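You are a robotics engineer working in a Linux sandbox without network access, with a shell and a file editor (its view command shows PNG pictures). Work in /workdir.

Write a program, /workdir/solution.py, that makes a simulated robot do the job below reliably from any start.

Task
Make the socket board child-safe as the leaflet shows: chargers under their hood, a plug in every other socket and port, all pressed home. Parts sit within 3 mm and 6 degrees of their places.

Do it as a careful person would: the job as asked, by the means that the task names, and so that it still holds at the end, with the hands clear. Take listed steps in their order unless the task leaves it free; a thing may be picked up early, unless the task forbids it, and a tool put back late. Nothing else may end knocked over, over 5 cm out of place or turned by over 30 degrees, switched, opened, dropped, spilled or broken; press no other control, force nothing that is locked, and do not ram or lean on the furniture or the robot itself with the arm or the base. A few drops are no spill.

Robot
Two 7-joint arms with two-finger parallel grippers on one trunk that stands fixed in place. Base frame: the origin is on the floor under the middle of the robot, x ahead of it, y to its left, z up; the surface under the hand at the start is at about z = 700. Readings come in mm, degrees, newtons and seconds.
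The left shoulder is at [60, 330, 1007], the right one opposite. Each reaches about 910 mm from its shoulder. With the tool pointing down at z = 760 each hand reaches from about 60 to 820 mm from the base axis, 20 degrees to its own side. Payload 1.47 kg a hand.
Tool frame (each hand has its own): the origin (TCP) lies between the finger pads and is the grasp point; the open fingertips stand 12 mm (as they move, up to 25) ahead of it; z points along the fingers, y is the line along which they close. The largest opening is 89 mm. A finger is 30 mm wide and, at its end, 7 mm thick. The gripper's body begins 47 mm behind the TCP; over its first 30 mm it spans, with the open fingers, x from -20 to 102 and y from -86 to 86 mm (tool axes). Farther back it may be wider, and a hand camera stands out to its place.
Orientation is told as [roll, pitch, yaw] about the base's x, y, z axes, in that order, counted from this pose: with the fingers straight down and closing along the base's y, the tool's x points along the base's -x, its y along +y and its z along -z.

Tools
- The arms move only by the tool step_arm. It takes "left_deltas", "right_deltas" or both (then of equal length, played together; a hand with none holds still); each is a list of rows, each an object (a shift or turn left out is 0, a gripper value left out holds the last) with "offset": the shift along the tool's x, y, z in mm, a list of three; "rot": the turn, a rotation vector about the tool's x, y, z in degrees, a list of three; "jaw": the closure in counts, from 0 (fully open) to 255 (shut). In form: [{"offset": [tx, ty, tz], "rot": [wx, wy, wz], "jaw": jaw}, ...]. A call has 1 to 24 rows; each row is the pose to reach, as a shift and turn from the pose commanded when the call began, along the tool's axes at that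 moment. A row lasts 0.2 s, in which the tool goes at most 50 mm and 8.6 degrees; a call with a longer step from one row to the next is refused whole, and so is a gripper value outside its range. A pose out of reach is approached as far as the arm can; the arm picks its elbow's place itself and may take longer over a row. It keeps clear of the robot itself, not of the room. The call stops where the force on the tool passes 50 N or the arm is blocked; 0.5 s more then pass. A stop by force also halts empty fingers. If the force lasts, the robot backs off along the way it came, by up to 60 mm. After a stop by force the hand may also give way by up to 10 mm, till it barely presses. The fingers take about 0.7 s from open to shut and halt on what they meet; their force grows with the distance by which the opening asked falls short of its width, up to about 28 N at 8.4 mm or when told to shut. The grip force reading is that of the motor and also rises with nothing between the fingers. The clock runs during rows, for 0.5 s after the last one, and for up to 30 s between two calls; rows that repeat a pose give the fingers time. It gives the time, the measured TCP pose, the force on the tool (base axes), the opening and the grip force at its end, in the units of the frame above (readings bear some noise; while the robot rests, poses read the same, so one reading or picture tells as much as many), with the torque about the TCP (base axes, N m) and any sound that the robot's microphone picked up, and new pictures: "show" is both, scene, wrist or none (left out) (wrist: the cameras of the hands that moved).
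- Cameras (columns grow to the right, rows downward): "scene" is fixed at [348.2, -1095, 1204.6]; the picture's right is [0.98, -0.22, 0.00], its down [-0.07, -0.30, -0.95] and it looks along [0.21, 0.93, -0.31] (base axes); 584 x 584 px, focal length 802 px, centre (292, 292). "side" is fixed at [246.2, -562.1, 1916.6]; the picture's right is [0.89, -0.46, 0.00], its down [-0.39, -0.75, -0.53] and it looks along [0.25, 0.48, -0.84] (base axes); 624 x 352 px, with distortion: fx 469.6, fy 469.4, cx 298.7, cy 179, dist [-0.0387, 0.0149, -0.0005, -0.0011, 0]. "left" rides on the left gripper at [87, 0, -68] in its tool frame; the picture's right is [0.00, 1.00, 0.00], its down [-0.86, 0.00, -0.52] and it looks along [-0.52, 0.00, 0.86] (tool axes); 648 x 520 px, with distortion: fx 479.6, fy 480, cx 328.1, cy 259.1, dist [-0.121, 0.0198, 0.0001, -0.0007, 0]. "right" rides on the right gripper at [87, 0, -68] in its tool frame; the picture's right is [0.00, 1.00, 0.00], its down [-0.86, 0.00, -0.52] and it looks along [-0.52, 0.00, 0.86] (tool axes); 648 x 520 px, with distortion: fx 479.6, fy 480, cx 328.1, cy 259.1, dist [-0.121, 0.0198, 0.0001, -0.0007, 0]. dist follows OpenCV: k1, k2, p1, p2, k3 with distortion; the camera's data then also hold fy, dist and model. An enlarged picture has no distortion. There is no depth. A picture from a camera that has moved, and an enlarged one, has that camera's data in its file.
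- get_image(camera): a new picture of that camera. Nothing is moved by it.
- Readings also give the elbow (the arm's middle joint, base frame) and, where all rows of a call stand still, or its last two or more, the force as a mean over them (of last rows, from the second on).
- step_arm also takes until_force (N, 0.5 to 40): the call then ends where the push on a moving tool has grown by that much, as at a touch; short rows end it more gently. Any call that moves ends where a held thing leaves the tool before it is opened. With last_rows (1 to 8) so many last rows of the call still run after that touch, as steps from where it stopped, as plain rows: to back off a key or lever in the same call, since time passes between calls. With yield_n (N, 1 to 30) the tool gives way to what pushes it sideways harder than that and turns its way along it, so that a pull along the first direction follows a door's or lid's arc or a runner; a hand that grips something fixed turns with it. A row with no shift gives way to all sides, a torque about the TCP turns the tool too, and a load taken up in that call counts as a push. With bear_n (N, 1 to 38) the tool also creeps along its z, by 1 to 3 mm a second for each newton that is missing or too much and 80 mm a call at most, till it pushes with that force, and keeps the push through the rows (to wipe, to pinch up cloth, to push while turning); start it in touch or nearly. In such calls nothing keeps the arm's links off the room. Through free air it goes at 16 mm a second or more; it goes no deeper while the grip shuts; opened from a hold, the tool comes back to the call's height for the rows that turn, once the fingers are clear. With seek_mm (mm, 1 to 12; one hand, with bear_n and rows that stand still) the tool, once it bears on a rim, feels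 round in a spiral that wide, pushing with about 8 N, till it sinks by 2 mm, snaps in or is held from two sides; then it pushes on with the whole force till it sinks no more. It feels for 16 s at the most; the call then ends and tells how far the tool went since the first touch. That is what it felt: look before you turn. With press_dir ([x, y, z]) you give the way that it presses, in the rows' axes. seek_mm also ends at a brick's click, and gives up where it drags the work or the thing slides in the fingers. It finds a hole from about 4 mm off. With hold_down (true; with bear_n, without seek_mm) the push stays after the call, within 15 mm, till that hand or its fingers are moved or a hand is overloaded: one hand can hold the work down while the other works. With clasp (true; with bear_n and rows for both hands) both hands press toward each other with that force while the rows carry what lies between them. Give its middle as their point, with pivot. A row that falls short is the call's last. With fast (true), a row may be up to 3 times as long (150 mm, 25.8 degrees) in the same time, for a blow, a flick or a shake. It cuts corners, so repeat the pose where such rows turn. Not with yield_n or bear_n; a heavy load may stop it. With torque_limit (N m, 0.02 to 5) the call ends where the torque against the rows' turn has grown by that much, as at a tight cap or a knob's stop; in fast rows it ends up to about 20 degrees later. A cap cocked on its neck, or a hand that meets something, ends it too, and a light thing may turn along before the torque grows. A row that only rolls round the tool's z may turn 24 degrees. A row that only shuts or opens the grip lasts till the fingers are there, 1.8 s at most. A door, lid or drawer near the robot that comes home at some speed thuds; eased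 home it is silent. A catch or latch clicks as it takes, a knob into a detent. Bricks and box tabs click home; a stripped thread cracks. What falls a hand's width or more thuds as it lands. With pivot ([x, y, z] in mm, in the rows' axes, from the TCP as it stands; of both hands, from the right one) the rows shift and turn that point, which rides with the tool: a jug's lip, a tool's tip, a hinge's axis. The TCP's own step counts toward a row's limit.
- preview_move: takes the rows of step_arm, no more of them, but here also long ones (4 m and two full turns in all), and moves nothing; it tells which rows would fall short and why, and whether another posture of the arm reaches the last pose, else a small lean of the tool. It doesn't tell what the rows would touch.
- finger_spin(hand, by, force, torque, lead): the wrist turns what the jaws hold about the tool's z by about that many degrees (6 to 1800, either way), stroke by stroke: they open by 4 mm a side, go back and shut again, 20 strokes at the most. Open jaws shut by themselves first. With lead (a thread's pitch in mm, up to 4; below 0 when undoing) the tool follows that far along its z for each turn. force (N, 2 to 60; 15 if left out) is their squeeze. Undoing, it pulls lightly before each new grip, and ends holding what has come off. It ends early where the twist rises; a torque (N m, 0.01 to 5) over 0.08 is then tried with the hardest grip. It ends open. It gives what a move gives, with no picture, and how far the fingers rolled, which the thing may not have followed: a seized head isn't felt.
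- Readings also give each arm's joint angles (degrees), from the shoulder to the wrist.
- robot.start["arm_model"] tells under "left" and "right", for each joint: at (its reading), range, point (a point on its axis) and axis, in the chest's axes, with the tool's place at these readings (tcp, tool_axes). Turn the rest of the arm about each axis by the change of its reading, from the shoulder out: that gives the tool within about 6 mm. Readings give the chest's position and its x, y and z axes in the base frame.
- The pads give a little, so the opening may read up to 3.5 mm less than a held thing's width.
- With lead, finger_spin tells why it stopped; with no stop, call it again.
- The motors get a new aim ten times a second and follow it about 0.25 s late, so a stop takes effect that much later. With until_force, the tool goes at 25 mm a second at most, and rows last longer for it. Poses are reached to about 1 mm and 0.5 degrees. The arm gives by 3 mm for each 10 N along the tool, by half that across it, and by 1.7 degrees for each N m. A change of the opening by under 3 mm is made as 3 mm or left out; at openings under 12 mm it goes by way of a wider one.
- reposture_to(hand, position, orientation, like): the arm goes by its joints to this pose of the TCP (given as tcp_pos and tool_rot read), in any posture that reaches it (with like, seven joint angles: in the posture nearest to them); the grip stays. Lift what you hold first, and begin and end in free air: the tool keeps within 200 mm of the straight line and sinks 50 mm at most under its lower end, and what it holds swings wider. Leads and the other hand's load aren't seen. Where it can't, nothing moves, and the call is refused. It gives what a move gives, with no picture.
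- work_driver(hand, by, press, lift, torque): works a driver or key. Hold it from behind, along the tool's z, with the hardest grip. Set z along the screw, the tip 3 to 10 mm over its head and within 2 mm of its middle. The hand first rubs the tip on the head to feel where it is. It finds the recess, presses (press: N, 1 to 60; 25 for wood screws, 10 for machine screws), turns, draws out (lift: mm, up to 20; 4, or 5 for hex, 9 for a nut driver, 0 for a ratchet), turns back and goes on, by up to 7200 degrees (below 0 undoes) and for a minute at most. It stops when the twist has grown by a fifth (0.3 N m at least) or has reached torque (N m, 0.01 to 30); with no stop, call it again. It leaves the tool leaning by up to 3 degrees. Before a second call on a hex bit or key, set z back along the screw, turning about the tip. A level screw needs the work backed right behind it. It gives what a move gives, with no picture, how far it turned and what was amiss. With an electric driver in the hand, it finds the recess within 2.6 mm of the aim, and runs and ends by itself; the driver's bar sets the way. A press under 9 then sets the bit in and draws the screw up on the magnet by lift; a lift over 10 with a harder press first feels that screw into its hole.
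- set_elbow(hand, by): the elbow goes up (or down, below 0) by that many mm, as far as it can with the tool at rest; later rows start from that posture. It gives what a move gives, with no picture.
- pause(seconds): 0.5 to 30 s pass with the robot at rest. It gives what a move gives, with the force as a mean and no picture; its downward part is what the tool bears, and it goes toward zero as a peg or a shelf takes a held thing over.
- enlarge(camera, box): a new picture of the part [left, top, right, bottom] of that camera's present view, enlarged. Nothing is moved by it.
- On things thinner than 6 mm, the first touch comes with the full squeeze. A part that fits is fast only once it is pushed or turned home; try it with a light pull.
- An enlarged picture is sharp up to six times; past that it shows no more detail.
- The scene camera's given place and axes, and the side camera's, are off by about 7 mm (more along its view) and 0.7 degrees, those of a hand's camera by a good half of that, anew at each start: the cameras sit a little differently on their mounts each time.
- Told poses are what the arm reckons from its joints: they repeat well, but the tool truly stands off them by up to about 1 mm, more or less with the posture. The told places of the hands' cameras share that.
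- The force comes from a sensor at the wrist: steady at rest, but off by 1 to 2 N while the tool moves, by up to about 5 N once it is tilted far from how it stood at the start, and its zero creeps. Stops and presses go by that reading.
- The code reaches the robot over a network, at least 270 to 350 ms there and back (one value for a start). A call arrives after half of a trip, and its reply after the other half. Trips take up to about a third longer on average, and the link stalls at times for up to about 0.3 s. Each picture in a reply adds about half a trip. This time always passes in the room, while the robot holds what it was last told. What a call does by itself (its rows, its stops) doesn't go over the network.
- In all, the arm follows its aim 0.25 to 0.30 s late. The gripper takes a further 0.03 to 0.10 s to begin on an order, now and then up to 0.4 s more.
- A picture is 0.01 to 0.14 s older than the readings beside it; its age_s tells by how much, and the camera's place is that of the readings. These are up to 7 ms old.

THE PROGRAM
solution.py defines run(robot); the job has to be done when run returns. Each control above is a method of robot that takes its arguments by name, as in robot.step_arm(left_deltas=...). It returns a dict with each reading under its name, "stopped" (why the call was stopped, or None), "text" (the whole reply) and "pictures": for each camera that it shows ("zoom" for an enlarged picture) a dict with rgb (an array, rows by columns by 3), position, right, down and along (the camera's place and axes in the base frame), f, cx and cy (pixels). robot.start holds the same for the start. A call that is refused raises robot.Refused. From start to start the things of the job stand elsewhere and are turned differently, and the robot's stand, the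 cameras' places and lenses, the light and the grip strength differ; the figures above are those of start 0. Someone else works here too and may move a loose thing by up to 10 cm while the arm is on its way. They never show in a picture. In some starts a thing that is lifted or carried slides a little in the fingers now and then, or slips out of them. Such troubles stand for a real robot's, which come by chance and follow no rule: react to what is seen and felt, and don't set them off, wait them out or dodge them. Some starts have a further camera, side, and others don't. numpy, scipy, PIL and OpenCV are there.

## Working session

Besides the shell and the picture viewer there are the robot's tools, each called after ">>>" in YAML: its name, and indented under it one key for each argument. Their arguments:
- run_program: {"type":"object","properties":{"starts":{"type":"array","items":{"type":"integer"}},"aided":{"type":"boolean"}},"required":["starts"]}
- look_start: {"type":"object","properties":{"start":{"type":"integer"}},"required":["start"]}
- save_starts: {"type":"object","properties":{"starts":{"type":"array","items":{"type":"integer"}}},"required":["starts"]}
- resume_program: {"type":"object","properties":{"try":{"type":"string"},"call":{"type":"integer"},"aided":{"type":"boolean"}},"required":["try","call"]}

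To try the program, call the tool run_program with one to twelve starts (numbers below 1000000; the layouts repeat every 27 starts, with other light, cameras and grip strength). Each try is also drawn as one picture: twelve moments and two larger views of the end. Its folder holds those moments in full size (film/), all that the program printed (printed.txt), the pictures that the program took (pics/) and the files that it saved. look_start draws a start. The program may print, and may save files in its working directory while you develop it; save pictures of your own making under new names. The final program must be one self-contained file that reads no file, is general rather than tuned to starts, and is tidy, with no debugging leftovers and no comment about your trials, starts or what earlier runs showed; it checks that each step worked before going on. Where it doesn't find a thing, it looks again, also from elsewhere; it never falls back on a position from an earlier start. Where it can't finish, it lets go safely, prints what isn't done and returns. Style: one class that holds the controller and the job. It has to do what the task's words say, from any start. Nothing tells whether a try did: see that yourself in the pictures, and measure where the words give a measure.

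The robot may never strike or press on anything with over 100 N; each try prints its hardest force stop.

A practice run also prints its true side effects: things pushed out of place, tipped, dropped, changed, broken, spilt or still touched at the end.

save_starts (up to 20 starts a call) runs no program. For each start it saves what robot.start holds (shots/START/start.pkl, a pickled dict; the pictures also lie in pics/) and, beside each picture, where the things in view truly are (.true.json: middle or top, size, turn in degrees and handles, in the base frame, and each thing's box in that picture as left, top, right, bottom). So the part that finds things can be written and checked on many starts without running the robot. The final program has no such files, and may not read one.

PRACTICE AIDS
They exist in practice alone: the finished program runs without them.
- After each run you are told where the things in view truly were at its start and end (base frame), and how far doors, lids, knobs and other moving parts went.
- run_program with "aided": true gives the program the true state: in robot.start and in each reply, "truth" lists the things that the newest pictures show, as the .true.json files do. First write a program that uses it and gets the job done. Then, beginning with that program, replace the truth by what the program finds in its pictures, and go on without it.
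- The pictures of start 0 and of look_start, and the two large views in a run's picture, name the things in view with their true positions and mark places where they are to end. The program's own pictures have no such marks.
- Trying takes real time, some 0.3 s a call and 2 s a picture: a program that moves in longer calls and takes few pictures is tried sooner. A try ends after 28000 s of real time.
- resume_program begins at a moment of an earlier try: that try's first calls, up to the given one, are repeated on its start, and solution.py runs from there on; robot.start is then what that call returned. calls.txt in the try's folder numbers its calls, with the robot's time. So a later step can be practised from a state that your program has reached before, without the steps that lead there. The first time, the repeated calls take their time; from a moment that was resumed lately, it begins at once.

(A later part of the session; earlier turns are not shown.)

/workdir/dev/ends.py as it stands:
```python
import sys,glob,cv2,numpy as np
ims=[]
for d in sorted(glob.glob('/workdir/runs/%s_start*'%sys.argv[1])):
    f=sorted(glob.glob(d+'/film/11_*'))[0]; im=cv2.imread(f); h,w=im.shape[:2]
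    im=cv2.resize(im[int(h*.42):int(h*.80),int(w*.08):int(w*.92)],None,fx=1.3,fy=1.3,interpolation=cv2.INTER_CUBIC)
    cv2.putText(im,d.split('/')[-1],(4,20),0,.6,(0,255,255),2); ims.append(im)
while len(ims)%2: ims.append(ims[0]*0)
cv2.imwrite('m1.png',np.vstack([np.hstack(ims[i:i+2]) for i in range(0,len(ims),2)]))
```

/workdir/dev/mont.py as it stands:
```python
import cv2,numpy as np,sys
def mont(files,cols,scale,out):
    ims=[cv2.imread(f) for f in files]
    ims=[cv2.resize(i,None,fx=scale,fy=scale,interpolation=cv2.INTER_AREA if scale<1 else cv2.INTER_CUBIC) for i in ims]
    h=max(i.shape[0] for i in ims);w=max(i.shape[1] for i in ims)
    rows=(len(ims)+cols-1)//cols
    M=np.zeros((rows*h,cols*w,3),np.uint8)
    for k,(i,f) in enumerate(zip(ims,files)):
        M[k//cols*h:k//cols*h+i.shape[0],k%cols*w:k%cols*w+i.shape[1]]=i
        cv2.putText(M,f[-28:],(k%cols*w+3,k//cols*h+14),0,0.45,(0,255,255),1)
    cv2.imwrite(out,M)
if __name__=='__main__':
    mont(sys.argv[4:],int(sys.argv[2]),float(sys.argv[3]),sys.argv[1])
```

>>> run_program:
  starts: [101,102,103,104,105,106]

```text
start 101: the program ran to its end; ended at 1017 s after 654 calls; force stops 0; side effects: none; picture: runs/032_start101/film.png
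truly, at the start (base frame, mm): socket board middle [568.0, -27.0, 739.0], turned -24.0 degrees; wall charger middle [536.0, 405.0, 747.0], turned -90.0 degrees; wall charger middle [600.0, 405.0, 747.0], turned -90.0 degrees; wall charger middle [664.0, 405.0, 747.0], turned -90.0 degrees; three-pin safety plug middle [563.0, 345.0, 733.0], turned -151.0 degrees; three-pin safety plug middle [741.0, 398.0, 732.0], turned 172.0 degrees; three-pin safety plug middle [528.0, 497.0, 716.0], turned -13.0 degrees; three-pin safety plug middle [617.0, 194.0, 732.0], turned -64.0 degrees; three-pin safety plug middle [851.0, 390.0, 732.0], turned 40.0 degrees; three-pin safety plug middle [809.0, 250.0, 731.0], turned -107.0 degrees; two-pin safety plug middle [550.0, -245.0, 735.0], turned -90.0 degrees; two-pin safety plug middle [605.0, -245.0, 735.0], turned -90.0 degrees; two-pin safety plug middle [660.0, -245.0, 735.0], turned -90.0 degrees; port plug middle [541.0, -320.0, 738.0], turned -90.0 degrees; port plug middle [587.0, -320.0, 738.0], turned -90.0 degrees; port plug middle [633.0, -320.0, 738.0], turned -90.0 degrees
truly, at the end (base frame, mm): socket board middle [566.0, -25.0, 739.0], turned -23.0 degrees; wall charger middle [459.0, -40.0, 775.0], turned -23.0 degrees; wall charger middle [423.0, -25.0, 775.0], turned 157.0 degrees; wall charger middle [387.0, -10.0, 775.0], turned 157.0 degrees; three-pin safety plug middle [637.0, -20.0, 756.0], turned -23.0 degrees; three-pin safety plug middle [586.0, 2.0, 756.0], turned -23.0 degrees; three-pin safety plug middle [483.0, 45.0, 755.0], turned -23.0 degrees; three-pin safety plug middle [689.0, -42.0, 757.0], turned -23.0 degrees; three-pin safety plug middle [431.0, 67.0, 755.0], turned -23.0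 degrees; three-pin safety plug middle [534.0, 24.0, 755.0], turned -23.0 degrees; two-pin safety plug middle [584.0, -94.0, 756.0], turned 157.0 degrees; two-pin safety plug middle [546.0, -77.0, 756.0], turned 157.0 degrees; two-pin safety plug middle [507.0, -60.0, 756.0], turned 156.0 degrees; port plug middle [708.0, -146.0, 760.0], turned -23.0 degrees; port plug middle [652.0, -123.0, 760.0], turned 157.0 degrees; port plug middle [680.0, -134.0, 760.0], turned 157.0 degrees
All parts are seated.
time 1016.9 calls 655

start 102: the program ran to its end; ended at 1159 s after 764 calls; force stops 0; side effects: none; picture: runs/032_start102/film.png
truly, at the start (base frame, mm): socket board middle [528.0, -76.0, 738.0], turned -158.0 degrees; wall charger middle [536.0, 305.0, 747.0], turned -90.0 degrees; wall charger middle [600.0, 305.0, 747.0], turned -90.0 degrees; wall charger middle [664.0, 305.0, 747.0], turned -90.0 degrees; three-pin safety plug middle [533.0, 208.0, 735.0], turned -90.0 degrees; three-pin safety plug middle [768.0, 277.0, 732.0], turned -127.0 degrees; three-pin safety plug middle [611.0, 212.0, 735.0], turned 76.0 degrees; three-pin safety plug middle [835.0, 292.0, 732.0], turned 31.0 degrees; three-pin safety plug middle [766.0, 352.0, 732.0], turned -88.0 degrees; three-pin safety plug middle [699.0, 255.0, 731.0], turned 116.0 degrees; two-pin safety plug middle [550.0, -345.0, 735.0], turned -90.0 degrees; two-pin safety plug middle [605.0, -345.0, 735.0], turned -90.0 degrees; two-pin safety plug middle [660.0, -345.0, 735.0], turned -90.0 degrees; port plug middle [541.0, -420.0, 738.0], turned -90.0 degrees; port plug middle [587.0, -420.0, 738.0], turned -90.0 degrees; port plug middle [633.0, -420.0, 738.0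], turned -90.0 degrees
truly, at the end (base frame, mm): socket board middle [524.0, -76.0, 738.0], turned -157.0 degrees; wall charger middle [659.0, 42.0, 778.0], turned -157.0 degrees; wall charger middle [622.0, 27.0, 777.0], turned -157.0 degrees; wall charger middle [586.0, 12.0, 776.0], turned -158.0 degrees; three-pin safety plug middle [683.0, -43.0, 757.0], turned -157.0 degrees; three-pin safety plug middle [477.0, -130.0, 755.0], turned -157.0 degrees; three-pin safety plug middle [632.0, -65.0, 757.0], turned -157.0 degrees; three-pin safety plug middle [426.0, -152.0, 755.0], turned -157.0 degrees; three-pin safety plug middle [529.0, -108.0, 756.0], turned -157.0 degrees; three-pin safety plug middle [580.0, -86.0, 756.0], turned -157.0 degrees; two-pin safety plug middle [539.0, -8.0, 756.0], turned -157.0 degrees; two-pin safety plug middle [500.0, -25.0, 756.0], turned 23.0 degrees; two-pin safety plug middle [461.0, -41.0, 755.0], turned 23.0 degrees; port plug middle [421.0, -58.0, 757.0], turned 22.0 degrees; port plug middle [365.0, -82.0, 757.0], turned -158.0 degrees; port plug middle [393.0, -70.0, 757.0], turned 23.0 degrees
Setback: the hood is not seen where it was.
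Setback: the hood is not where it was.
All parts are seated.
time 1158.5 calls 765

start 103: the program ran to its end; ended at 1468 s after 914 calls; force stops 0; side effects: none; picture: runs/032_start103/film.png
truly, at the start (base frame, mm): socket board middle [564.0, -69.0, 740.0], turned 136.0 degrees; wall charger middle [536.0, 305.0, 747.0], turned -90.0 degrees; wall charger middle [600.0, 305.0, 747.0], turned -90.0 degrees; wall charger middle [664.0, 305.0, 747.0], turned -90.0 degrees; three-pin safety plug middle [533.0, 208.0, 735.0], turned -90.0 degrees; three-pin safety plug middle [590.0, 208.0, 735.0], turned -90.0 degrees; three-pin safety plug middle [731.0, 296.0, 732.0], turned 99.0 degrees; three-pin safety plug middle [704.0, 208.0, 735.0], turned -90.0 degrees; three-pin safety plug middle [696.0, 363.0, 732.0], turned -19.0 degrees; three-pin safety plug middle [839.0, 256.0, 731.0], turned -118.0 degrees; two-pin safety plug middle [550.0, -345.0, 735.0], turned -90.0 degrees; two-pin safety plug middle [605.0, -345.0, 735.0], turned -90.0 degrees; two-pin safety plug middle [660.0, -345.0, 735.0], turned -90.0 degrees; port plug middle [541.0, -420.0, 738.0], turned -90.0 degrees; port plug middle [587.0, -420.0, 738.0], turned -90.0 degrees; port plug middle [633.0, -420.0, 738.0], turned -90.0 degrees
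truly, at the end (base frame, mm): socket board middle [563.0, -68.0, 740.0], turned 136.0 degrees; wall charger middle [668.0, -92.0, 777.0], turned -44.0 degrees; wall charger middle [697.0, -119.0, 777.0], turned 135.0 degrees; wall charger middle [725.0, -146.0, 777.0], turned -43.0 degrees; three-pin safety plug middle [576.0, -125.0, 757.0], turned 136.0 degrees; three-pin safety plug middle [535.0, -86.0, 757.0], turned 136.0 degrees; three-pin safety plug middle [455.0, -8.0, 757.0], turned 136.0 degrees; three-pin safety plug middle [616.0, -164.0, 757.0], turned 136.0 degrees; three-pin safety plug middle [495.0, -47.0, 757.0], turned 136.0 degrees; three-pin safety plug middle [656.0, -202.0, 757.0], turned 136.0 degrees; two-pin safety plug middle [631.0, -56.0, 758.0], turned -44.0 degrees; two-pin safety plug middle [601.0, -27.0, 757.0], turned -44.0 degrees; two-pin safety plug middle [570.0, 2.0, 757.0], turned 136.0 degrees; port plug middle [539.0, 33.0, 760.0], turned -44.0 degrees; port plug middle [496.0, 75.0, 760.0], turned -44.0 degrees; port plug middle [517.0, 54.0, 760.0], turned 136.0 degrees
Setback: the part does not come to rest over its seat.
Setback: the move was stopped: stopped in row 4 (left hand): the held thing left the tool; the commanded pose is now the measured one.
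Setback: no free seat can be reached with the charger held so.
Setback: the charger is not where it was.
All parts are seated.
time 1467.6 calls 915

start 104: the program ran to its end; ended at 1086 s after 690 calls; force stops 0; side effects: none; picture: runs/032_start104/film.png
truly, at the start (base frame, mm): socket board middle [578.0, -1.0, 739.0], turned 8.0 degrees; wall charger middle [536.0, 355.0, 747.0], turned -90.0 degrees; wall charger middle [600.0, 355.0, 747.0], turned -90.0 degrees; wall charger middle [664.0, 355.0, 747.0], turned -90.0 degrees; three-pin safety plug middle [570.0, 452.0, 717.0], turned 94.0 degrees; three-pin safety plug middle [844.0, 111.0, 732.0], turned 168.0 degrees; three-pin safety plug middle [588.0, 166.0, 732.0], turned -157.0 degrees; three-pin safety plug middle [905.0, 241.0, 732.0], turned 149.0 degrees; three-pin safety plug middle [594.0, 295.0, 733.0], turned 179.0 degrees; three-pin safety plug middle [807.0, 363.0, 732.0], turned 32.0 degrees; two-pin safety plug middle [550.0, -295.0, 735.0], turned -90.0 degrees; two-pin safety plug middle [605.0, -295.0, 735.0], turned -90.0 degrees; two-pin safety plug middle [660.0, -295.0, 735.0], turned -90.0 degrees; port plug middle [541.0, -370.0, 738.0], turned -90.0 degrees; port plug middle [587.0, -370.0, 738.0], turned -90.0 degrees; port plug middle [633.0, -370.0, 738.0], turned -90.0 degrees
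truly, at the end (base frame, mm): socket board middle [576.0, 1.0, 739.0], turned 7.0 degrees; wall charger middle [491.0, -67.0, 775.0], turned -173.0 degrees; wall charger middle [453.0, -71.0, 775.0], turned -173.0 degrees; wall charger middle [414.0, -76.0, 775.0], turned -172.0 degrees; three-pin safety plug middle [691.0, 48.0, 757.0], turned 7.0 degrees; three-pin safety plug middle [468.0, 19.0, 755.0], turned 7.0 degrees; three-pin safety plug middle [635.0, 41.0, 756.0], turned 7.0 degrees; three-pin safety plug middle [413.0, 12.0, 755.0], turned 7.0 degrees; three-pin safety plug middle [579.0, 33.0, 756.0], turned 7.0 degrees; three-pin safety plug middle [524.0, 26.0, 756.0], turned 7.0 degrees; two-pin safety plug middle [626.0, -49.0, 757.0], turned -173.0 degrees; two-pin safety plug middle [585.0, -54.0, 756.0], turned -173.0 degrees; two-pin safety plug middle [543.0, -60.0, 756.0], turned -173.0 degrees; port plug middle [700.0, -40.0, 760.0], turned 7.0 degrees; port plug middle [759.0, -32.0, 760.0], turned -173.0 degrees; port plug middle [730.0, -36.0, 760.0], turned 8.0 degrees
All parts are seated.
time 1085.8 calls 691

start 105: the program ran to its end; ended at 1095 s after 689 calls; force stops 0; side effects: none; picture: runs/032_start105/film.png
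truly, at the start (base frame, mm): socket board middle [603.0, 17.0, 739.0], turned 169.0 degrees; wall charger middle [536.0, 405.0, 747.0], turned -90.0 degrees; wall charger middle [600.0, 405.0, 747.0], turned -90.0 degrees; wall charger middle [664.0, 405.0, 747.0], turned -90.0 degrees; three-pin safety plug middle [526.0, 214.0, 732.0], turned -18.0 degrees; three-pin safety plug middle [640.0, 499.0, 717.0], turned 75.0 degrees; three-pin safety plug middle [815.0, 422.0, 732.0], turned 29.0 degrees; three-pin safety plug middle [747.0, 447.0, 732.0], turned -23.0 degrees; three-pin safety plug middle [902.0, 338.0, 732.0], turned 143.0 degrees; three-pin safety plug middle [831.0, 203.0, 732.0], turned 64.0 degrees; two-pin safety plug middle [550.0, -245.0, 735.0], turned -90.0 degrees; two-pin safety plug middle [605.0, -245.0, 735.0], turned -90.0 degrees; two-pin safety plug middle [660.0, -245.0, 735.0], turned -90.0 degrees; port plug middle [541.0, -320.0, 738.0], turned -90.0 degrees; port plug middle [587.0, -320.0, 738.0], turned -90.0 degrees; port plug middle [633.0, -320.0, 738.0], turned -90.0 degrees
truly, at the end (base frame, mm): socket board middle [594.0, 18.0, 739.0], turned 170.0 degrees; wall charger middle [693.0, 57.0, 777.0], turned 170.0 degrees; wall charger middle [732.0, 51.0, 777.0], turned -10.0 degrees; wall charger middle [771.0, 44.0, 778.0], turned -10.0 degrees; three-pin safety plug middle [635.0, -22.0, 756.0], turned 170.0 degrees; three-pin safety plug middle [691.0, -31.0, 757.0], turned 170.0 degrees; three-pin safety plug middle [525.0, -3.0, 756.0], turned 170.0 degrees; three-pin safety plug middle [580.0, -12.0, 756.0], turned 170.0 degrees; three-pin safety plug middle [746.0, -41.0, 757.0], turned 170.0 degrees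; three-pin safety plug middle [470.0, 7.0, 755.0], turned 170.0 degrees; two-pin safety plug middle [642.0, 66.0, 757.0], turned 170.0 degrees; two-pin safety plug middle [601.0, 73.0, 756.0], turned 170.0 degrees; two-pin safety plug middle [560.0, 80.0, 756.0], turned 170.0 degrees; port plug middle [516.0, 88.0, 758.0], turned -10.0 degrees; port plug middle [487.0, 93.0, 758.0], turned -10.0 degrees; port plug middle [427.0, 103.0, 758.0], turned -9.0 degrees
All parts are seated.
time 1095.3 calls 690

start 106: the program ran to its end; ended at 1263 s after 795 calls; force stops 0; side effects: none; picture: runs/032_start106/film.png
truly, at the start (base frame, mm): socket board middle [534.0, 39.0, 739.0], turned 30.0 degrees; wall charger middle [536.0, 455.0, 747.0], turned -90.0 degrees; wall charger middle [600.0, 455.0, 747.0], turned -90.0 degrees; wall charger middle [664.0, 455.0, 747.0], turned -90.0 degrees; three-pin safety plug middle [533.0, 358.0, 735.0], turned -90.0 degrees; three-pin safety plug middle [644.0, 515.0, 732.0], turned -15.0 degrees; three-pin safety plug middle [604.0, 583.0, 716.0], turned 69.0 degrees; three-pin safety plug middle [798.0, 273.0, 732.0], turned 16.0 degrees; three-pin safety plug middle [689.0, 588.0, 717.0], turned -54.0 degrees; three-pin safety plug middle [599.0, 359.0, 735.0], turned 63.0 degrees; two-pin safety plug middle [550.0, -195.0, 735.0], turned -90.0 degrees; two-pin safety plug middle [605.0, -195.0, 735.0], turned -90.0 degrees; two-pin safety plug middle [660.0, -195.0, 735.0], turned -90.0 degrees; port plug middle [541.0, -270.0, 738.0], turned -90.0 degrees; port plug middle [587.0, -270.0, 738.0], turned -90.0 degrees; port plug middle [633.0, -270.0, 738.0], turned -90.0 degrees
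truly, at the end (base frame, mm): socket board middle [529.0, 38.0, 739.0], turned 28.0 degrees; wall charger middle [474.0, -55.0, 775.0], turned -152.0 degrees; wall charger middle [440.0, -73.0, 775.0], turned 29.0 degrees; wall charger middle [405.0, -92.0, 775.0], turned 28.0 degrees; three-pin safety plug middle [619.0, 123.0, 757.0], turned 28.0 degrees; three-pin safety plug middle [471.0, 43.0, 755.0], turned 28.0 degrees; three-pin safety plug middle [521.0, 70.0, 756.0], turned 28.0 degrees; three-pin safety plug middle [373.0, -10.0, 754.0], turned 28.0 degrees; three-pin safety plug middle [422.0, 17.0, 754.0], turned 28.0 degrees; three-pin safety plug middle [570.0, 97.0, 756.0], turned 28.0 degrees; two-pin safety plug middle [594.0, 9.0, 757.0], turned -151.0 degrees; two-pin safety plug middle [557.0, -10.0, 756.0], turned -152.0 degrees; two-pin safety plug middle [520.0, -30.0, 756.0], turned -152.0 degrees; port plug middle [633.0, 31.0, 760.0], turned 28.0 degrees; port plug middle [659.0, 44.0, 760.0], turned -151.0 degrees; port plug middle [686.0, 59.0, 760.0], turned -151.0 degrees
All parts are seated.
time 1263.1 calls 796
```

```bash
cd /workdir/dev; python sm.py 032_start103 032_start102 | cut -c1-260; python ends.py 032
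```

```text
# 032_start103
L63431 
51 three i.77/t2 L:w12,p0>2 snap S0.7/.99 
84 three i.77/t3 L:w12,p0>3 snap S0.7/.99 
116 three i.94/t1 L:w24,p0>4 snap S0.9/.00 
150 three i.81/t2 L:w12,p15>1 snap S1.1/.00 
194 three i.92/t1 L:w12,p0>5 T-1 snap S0.6/.00 
230 three i.88/t60 L:w41,p102>R i.88/t59 L:w12,p30,sk20>0 h.00(-3,1|1)@261 seek snap S0.7/.00 
285 two-p i.84/t1 R:w12,p0>0 snap S0.9/.99 
318 two-p i.91/t0 R:w12,p0>1 seek snap S0.7/.00 
350 two-p i.94/t1 R:w12,p0>2 bl snap S1.1/.99 
384 port i.87/t0 R:w13,p0>0 seek snap S-1.1/.00 
416 port i.86/t3 R:w13,p0>2 seek snap S-0.9/.00 
447 port i.88/t3 R:w18,p0>1 h.99(-0,-1|-4)@460 seek snap S-0.6/.99 
480 port i.88/t3 R:w18,p0>3 h.00(-0,0|-4)@495 h.82(0,0|5)@501 h.00(0,2|-5)@504 bl seek snap S-0.6/.00 
517 charg i.82/t1 L:w34,p15>2 h.78(-2,1|3)@531 snap S-1.5/.91 
552 charg i.80/t1 L:w34,p23>1 snap S-2.9/.91 
585 charg i.85/t1 L:w34,p30>0 h.81(-3,4|-0)@605 h.86(-3,2|2)@608 h.83(3,-1|5)@614 !!@615 the part does not come to rest over its seat!! L00011 
640 charg i.54/t177 L:w34,p135>N b0.47 h.49(2,2|-0)@654 h.68(-0,0|0)@660 i.76/t89 L:w34,p68>N STOP@680(hand): the held thing left the tool; the c) !!@680 the move was stopped: stopped in row 4 (left hand): the held thing left the tool; the commanded pose is no
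702 charg i.63/t91 L:w34,p68>N b0.41 i.73/t0 L:w34,p30>0 !!@738 no free seat can be reached with the charger held so!! L00011 
763 charg i.13/t176 !!@769 the charger is not where it was!! L00011 
788 charg i.87/t0 L:w28,p8>N i.96/t1 R:w34,p8>0 seek snap S-1.8/.62 
852 hood i.80/t104 R:w56,p90>N i.83/t90 R:w14,p38>0 seek snap S0.0/.98
# 032_start102
L63431 
48 three i.80/t1 L:w12,p15>0 seek snap S0.9/.00 
86 three i.81/t2 L:w12,p8>1 seek snap S0.8/.00 
121 three i.71/t59 L:w12,p60>N i.93/t60 R:w12,p8>2 snap S0.4/.00 
178 three i.97/t1 L:w24,p8>3 snap S0.8/.00 
210 three i.96/t1 L:w12,p8>4 snap S0.9/.00 
249 three i.98/t1 L:w12,p23>5 T-2 snap S1.2/.00 
292 two-p i.79/t1 R:w12,p0>0 snap S0.7/.00 
325 two-p i.90/t1 R:w12,p0>1 snap S0.6/.00 
356 two-p i.85/t1 R:w12,p0>2 snap S0.7/.00 
389 port i.86/t3 R:w13,p0>0 h.94(0,2|-4)@402 snap S-1.1/.00 
421 port i.75/t3 R:w13,p0>2 h.94(4,-4|-0)@434 h.94(-4,5|0)@438 T-2 T-1 snap S0.4/.71 
462 port i.71/t2 R:w18,p0>1 T-2 snap S-0.6/.00 
499 port i.80/t6 R:w18,p0>3 h.00(0,-1|5)@512 T-1 T-1 snap S-0.8/.00 
540 charg i.81/t1 L:w28,p0>0 snap S-1.4/.87 
577 charg i.82/t1 L:w34,p0>1 snap S-0.7/.62 
608 charg i.82/t0 L:w34,p0>2 snap S-1.6/.62 
644 hood i.94/t90 R:w56,p90>N i.89/t90 R:w44,p60>N b0.12 !!@675 the hood is not seen where it was!! 
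675 hood i.02/t0 !!@684 the hood is not where it was!! L00001 
704 hood i.81/t90 R:w44,p53>N i.84/t1 R:w51,p0>0 snap S-0.7/.91
```

View /workdir/dev/m1.png

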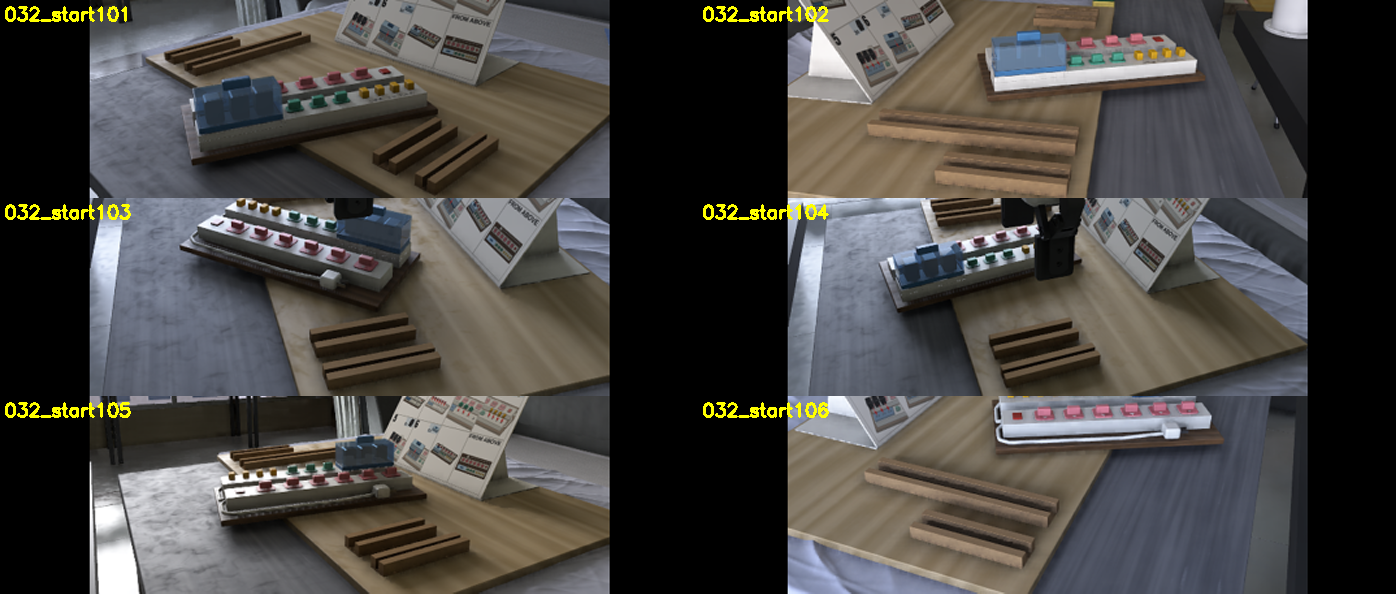

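```bash
cd /workdir/dev; cat tr.sh; cat show.py; ./tr.sh 032_start103 585 790 | cut -c1-200
```

```text
#!/bin/bash
# tr.sh RUN FROM TO [all]: the trace between two calls
f=$(ls -d /workdir/runs/$1*)/trace.txt
awk -F'[][ ]' -v a=${2:-0} -v b=${3:-99999} '$2>=a && $2<=b' $f | if [ -z "$4" ]; then grep -v "bear\|\] board [0-9]\|engage\|line up"; else cat; fi | cut -c1-${W:-170}
import sys,glob
from mont import mont
run=sys.argv[1]; files=[]
for n in sys.argv[2:]: files+=sorted(glob.glob('%s/v%04d*.jpg'%(run,int(n))))
cols=min(4,len(files)); mont(files,cols,0.7 if cols>2 else 1,'/workdir/dev/m1.png')
[585 931] seated charger [695.7, -117.8, 783.0] tilt 0 yaw -45 share 0.91 [-0.12, 0.12, -2.89]
[585 931] === deliver charger [663. 308. 759.]
[591 939] inspect charger [663.3, 305.4, 755.2] tilt 1 yaw 90 share 0.85
[591 939] plan left w 34.0 skew 0 seat 0 cost 4.8 pitch 30 end [723.7, -145.1, 766.1] tilt 0 tooltilt 30
[594 945] before the grasp charger [663.6, 306.7, 754.9] tilt 0 yaw 90 share 0.79
[598 952] in hand charger [662.9, 305.8, 795.1] tilt 1 yaw 90 share 0.89 moved [0.1, 0.7, 0.3] [0.3, 1.1, -0.4]
[602 956] in hand charger [725.8, -144.0, 826.7] tilt 1 yaw 136 share 0.94 moved [0.3, -0.1, 0.3] [0.4, -1.3, -0.1]
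[605 959] in hand charger [724.0, -142.3, 798.7] tilt 1 yaw 136 share 0.81 moved [-3.1, -0.1, 4.3] [-0.4, -0.2, -0.1]
[608 962] in hand charger [724.0, -143.8, 803.4] tilt 2 yaw 136 share 0.86 moved [-3.3, -0.4, 2.5] [0.1, 2.2, 0.1]
[611 964] in hand charger [725.1, -144.8, 808.0] tilt 1 yaw 136 share 0.85 moved [0.8, 0.0, -0.6] [0.0, -0.5, 0.0]
[614 966] in hand charger [726.4, -147.4, 808.8] tilt 5 yaw 136 share 0.83 moved [3.3, 0.4, -1.2] [0.1, 5.3, 0.4]
[615 969] SETBACK the part does not come to rest over its seat
[619 977] STOP stopped in row 4 (left hand): the force on the tool changed by as much as was asked; the commanded pose now lies on the row's line, as far along as the too
[631 995] straighten left [  3.  12.  32.  84. -28.  59.  41.]
[640 1004] listed [('hood', [688, -526, 741]), ('charg', [669, 249, 739])]
[640 1004] === deliver charger [669. 249. 739.]
[641 1013] straighten right [ 20.  13.  13.  79. -23.  61.  38.]
[647 1022] inspect charger [670.5, 249.7, 738.5] tilt 177 yaw -94 share 0.54
[647 1022] plan left w 34.0 skew 0 seat None cost 19.2 pitch 135 end [639.9, 117.1, 730.9] tilt 90 tooltilt 45
[650 1031] before the grasp charger [670.0, 247.1, 738.9] tilt 178 yaw -92 share 0.47
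[654 1038] in hand charger [670.2, 246.8, 775.8] tilt 179 yaw -93 share 0.49 moved [1.6, 0.4, 2.4] [-0.7, -0.5, 1.0]
[660 1050] in hand charger [630.3, 99.8, 754.5] tilt 90 yaw -124 share 0.68 moved [-0.4, 0.0, 0.1] [-0.0, 0.5, -0.1]
[671 1067] inspect charger [631.2, 99.8, 728.8] tilt 89 yaw -43 share 0.76
[671 1067] plan left w 34.0 skew 0 seat None cost 13.4 pitch 68 end [631.2, 99.8, 732.9] tilt 0 tooltilt 68
[674 1075] before the grasp charger [631.8, 100.8, 729.0] tilt 90 yaw -36 share 0.84
[678 1081] in hand charger [631.8, 100.6, 769.2] tilt 90 yaw -21 share 1.00 moved [0.3, 0.5, -0.5] [-2.2, -0.8, 0.4]
[680 1084] STOP stopped in row 4 (left hand): the held thing left the tool; the commanded pose is now the measured one [-0.8  0.   0.1]
[680 1084] SETBACK the move was stopped: stopped in row 4 (left hand): the held thing left the tool; the commanded pose is now the measured one
[693 1103] straighten left [ 41.  11. -12.  83. -16.  57.  34.]
[702 1112] listed [('hood', [688, -526, 741]), ('charg', [632, 55, 733])]
[702 1112] === deliver charger [632.  55. 733.]
[703 1123] straighten right [ 15.  13.  19.  79. -25.  61.  39.]
[709 1131] inspect charger [631.8, 52.6, 727.9] tilt 91 yaw -93 share 0.63
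[709 1131] plan left w 34.0 skew 0 seat None cost 14.4 pitch 68 end [770.0, 300.0, 732.9] tilt 0 tooltilt 67
[712 1140] before the grasp charger [634.0, 54.7, 728.6] tilt 91 yaw -115 share 0.41
[716 1147] in hand charger [633.4, 53.8, 769.3] tilt 90 yaw -80 share 0.99 moved [1.3, 0.5, -1.1] [-0.1, 1.0, -0.2]
[720 1155] in hand charger [770.3, 300.5, 773.9] tilt 0 yaw 120 share 1.00 moved [0.0, 0.1, -0.0] [-0.0, 0.3, -0.1]
[731 1170] inspect charger [770.1, 300.8, 751.1] tilt 0 yaw 120 share 0.73
[731 1170] plan left w 34.0 skew 0 seat 0 cost 4.7 pitch 30 end [723.9, -144.4, 767.3] tilt 0 tooltilt 30
[734 1175] before the grasp charger [769.8, 300.7, 749.8] tilt 0 yaw 120 share 1.00
[738 1182] in hand charger [769.7, 301.0, 790.5] tilt 1 yaw 120 share 1.00 moved [1.2, 0.5, -1.1] [0.1, 0.3, -0.2]
[738 1182] SETBACK no free seat can be reached with the charger held so
[754 1206] straighten left [ 28.  11.   2.  82. -19.  58.  37.]
[763 1214] listed [('hood', [688, -526, 741]), ('charg', [580, -531, 740])]
[763 1214] === deliver charger [ 580. -531.  740.]
[769 1227] inspect charger [571.8, -536.4, 720.0] tilt 176 yaw -119 share 0.13
[769 1227] SETBACK the charger is not where it was
[779 1243] straighten right [ -2.  16.  40.  78. -32.  64.  42.]
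[788 1252] listed [('hood', [688, -526, 741]), ('charg', [771, 302, 751])]
[788 1252] === deliver charger [771. 302. 751.]
```

```bash
cd /workdir/dev; python show.py ../runs/032_start103 598 602 605 608 611 614 738 734; ./tr.sh 032_start103 598 620 all | cut -c1-160
```

```text
[598 952] in hand charger [662.9, 305.8, 795.1] tilt 1 yaw 90 share 0.89 moved [0.1, 0.7, 0.3] [0.3, 1.1, -0.4]
[601 956] board 1.00 186/54 [-0.06, -0.18, 0.23] [0.0, -0.01, -0.02]
[602 956] in hand charger [725.8, -144.0, 826.7] tilt 1 yaw 136 share 0.94 moved [0.3, -0.1, 0.3] [0.4, -1.3, -0.1]
[604 959] board 1.00 179/49 [0.08, 0.12, -0.29] [-0.0, -0.04, 0.05]
[605 959] in hand charger [724.0, -142.3, 798.7] tilt 1 yaw 136 share 0.81 moved [-3.1, -0.1, 4.3] [-0.4, -0.2, -0.1]
[605 959] board 0.50 6/6 [0.0, 0.0, 0.0] [0.0, 0.0, 0.0]
[605 959] line up 8.2 1.0
[607 962] board 1.00 176/51 [-0.15, 0.02, 0.07] [0.0, -0.01, -0.03]
[608 962] in hand charger [724.0, -143.8, 803.4] tilt 2 yaw 136 share 0.86 moved [-3.3, -0.4, 2.5] [0.1, 2.2, 0.1]
[608 962] board 1.00 12/12 [0.07, 0.14, -0.0] [0.0, 0.0, -0.02]
[608 962] line up 3.6 2.4
[610 964] board 1.00 181/53 [-0.19, -0.13, -0.08] [0.0, -0.02, 0.03]
[611 964] in hand charger [725.1, -144.8, 808.0] tilt 1 yaw 136 share 0.85 moved [0.8, 0.0, -0.6] [0.0, -0.5, 0.0]
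[611 964] board 1.00 12/12 [0.09, 0.13, -0.0] [0.0, 0.0, -0.02]
[611 964] line up 2.2 0.4
[613 966] board 0.99 173/44 [0.27, -0.17, 0.21] [0.0, 0.01, 0.03]
[614 966] in hand charger [726.4, -147.4, 808.8] tilt 5 yaw 136 share 0.83 moved [3.3, 0.4, -1.2] [0.1, 5.3, 0.4]
[614 966] board 1.00 4/4 [0.0, 0.0, -0.0] [0.0, 0.0, 0.0]
[614 966] line up 5.2 4.9
[615 969] SETBACK the part does not come to rest over its seat
[619 977] STOP stopped in row 4 (left hand): the force on the tool changed by as much as was asked; the commanded pose now lies on the row's line, as far along 
```

View /workdir/dev/m1.png

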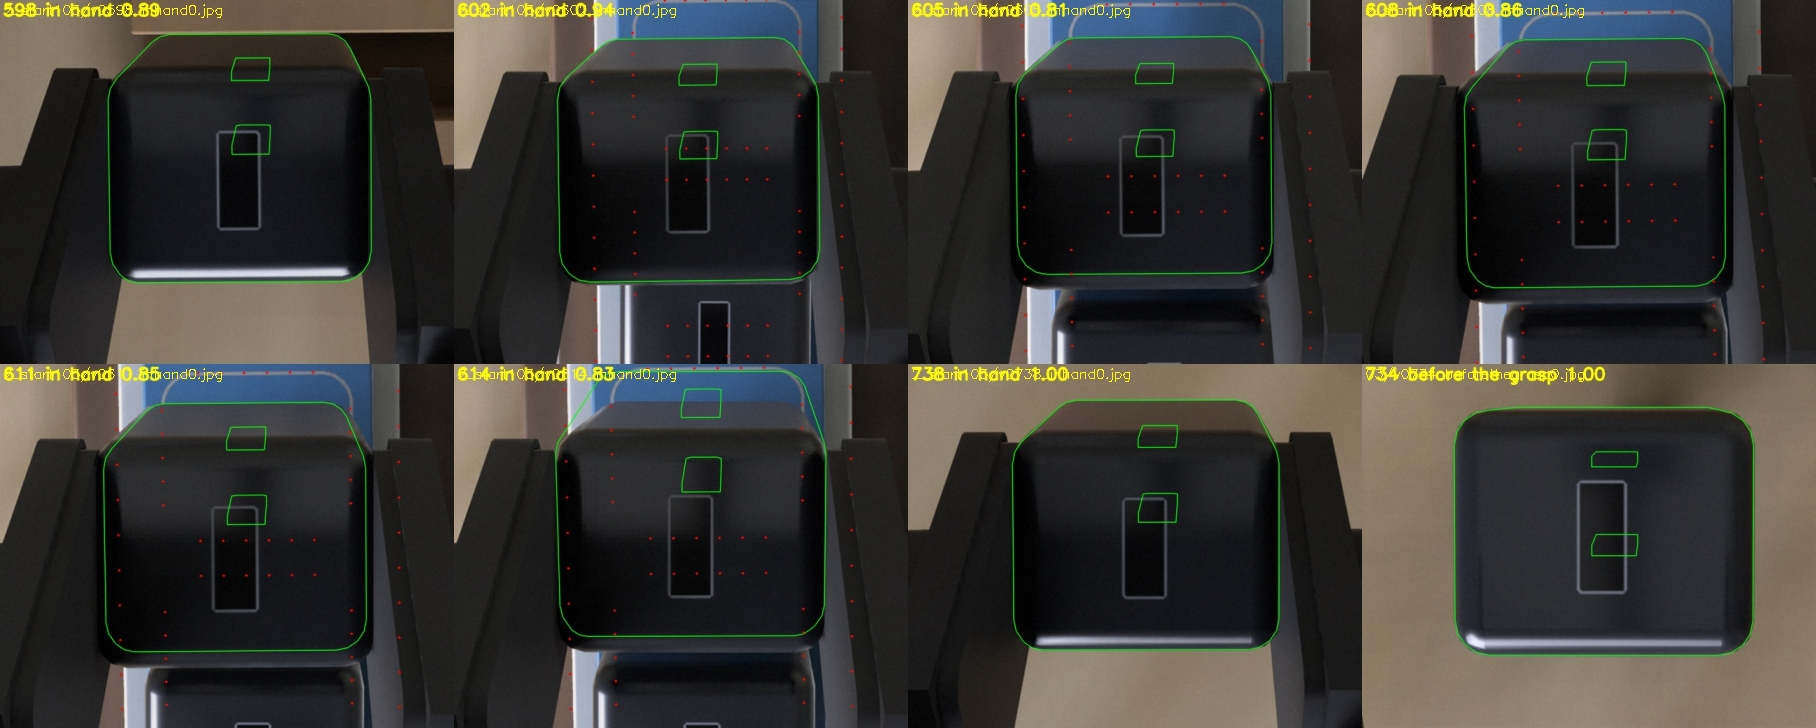

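```bash
cd /workdir/dev; ls -t *.py | head -12; cat collect_fol*.py; df -h /workdir | tail -1; ls fol | wc -l
```

```text
sol.py
hook_trace.py
e1.py
t38.py
t37.py
t36.py
t35.py
t34.py
folutil.py
collect_fol.py
build.py
t33.py
from util import *
import os,util,re
os.makedirs('fol',exist_ok=True)
for run in sorted(glob.glob('/workdir/runs/%s'%sys.argv[1])):
    if not os.path.exists(run+'/follows.pkl'): continue
    util._L.clear(); L=logs.load(run); util._L[run]=L; out=[]
    what={int(m[1]):m[2] for m in (re.match(r'\[(\d+) \d+\] (in hand|before the grasp|seated)',l) for l in open(run+'/trace.txt')) if m}
    with open(run+'/follows.pkl','rb') as f:
        while True:
            try: d=pickle.load(f)
            except EOFError: break
            c=d['call']; S=SimpleNamespace(**d); name,kw,rep=L[c]; h=kw['camera']
            p=list(rep['pictures'].values())[0]
            last=[r for _,_,r in L[:c+1] if isinstance(r,dict) and 'left_finger_gap' in r][-1]
            out.append({**d,'what':what.get(c),'pic':p,'hand':h,'gap':last[h+'_finger_gap']})
    for k in KIND: pickle.dump([d for d in out if d['kind']==k],open('fol/%s_%s.pkl'%(os.path.basename(run),k[:4]),'wb'))
    print(run,len(out),flush=True)
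/dev/vda        252G   16G   66G  20% /
120
```

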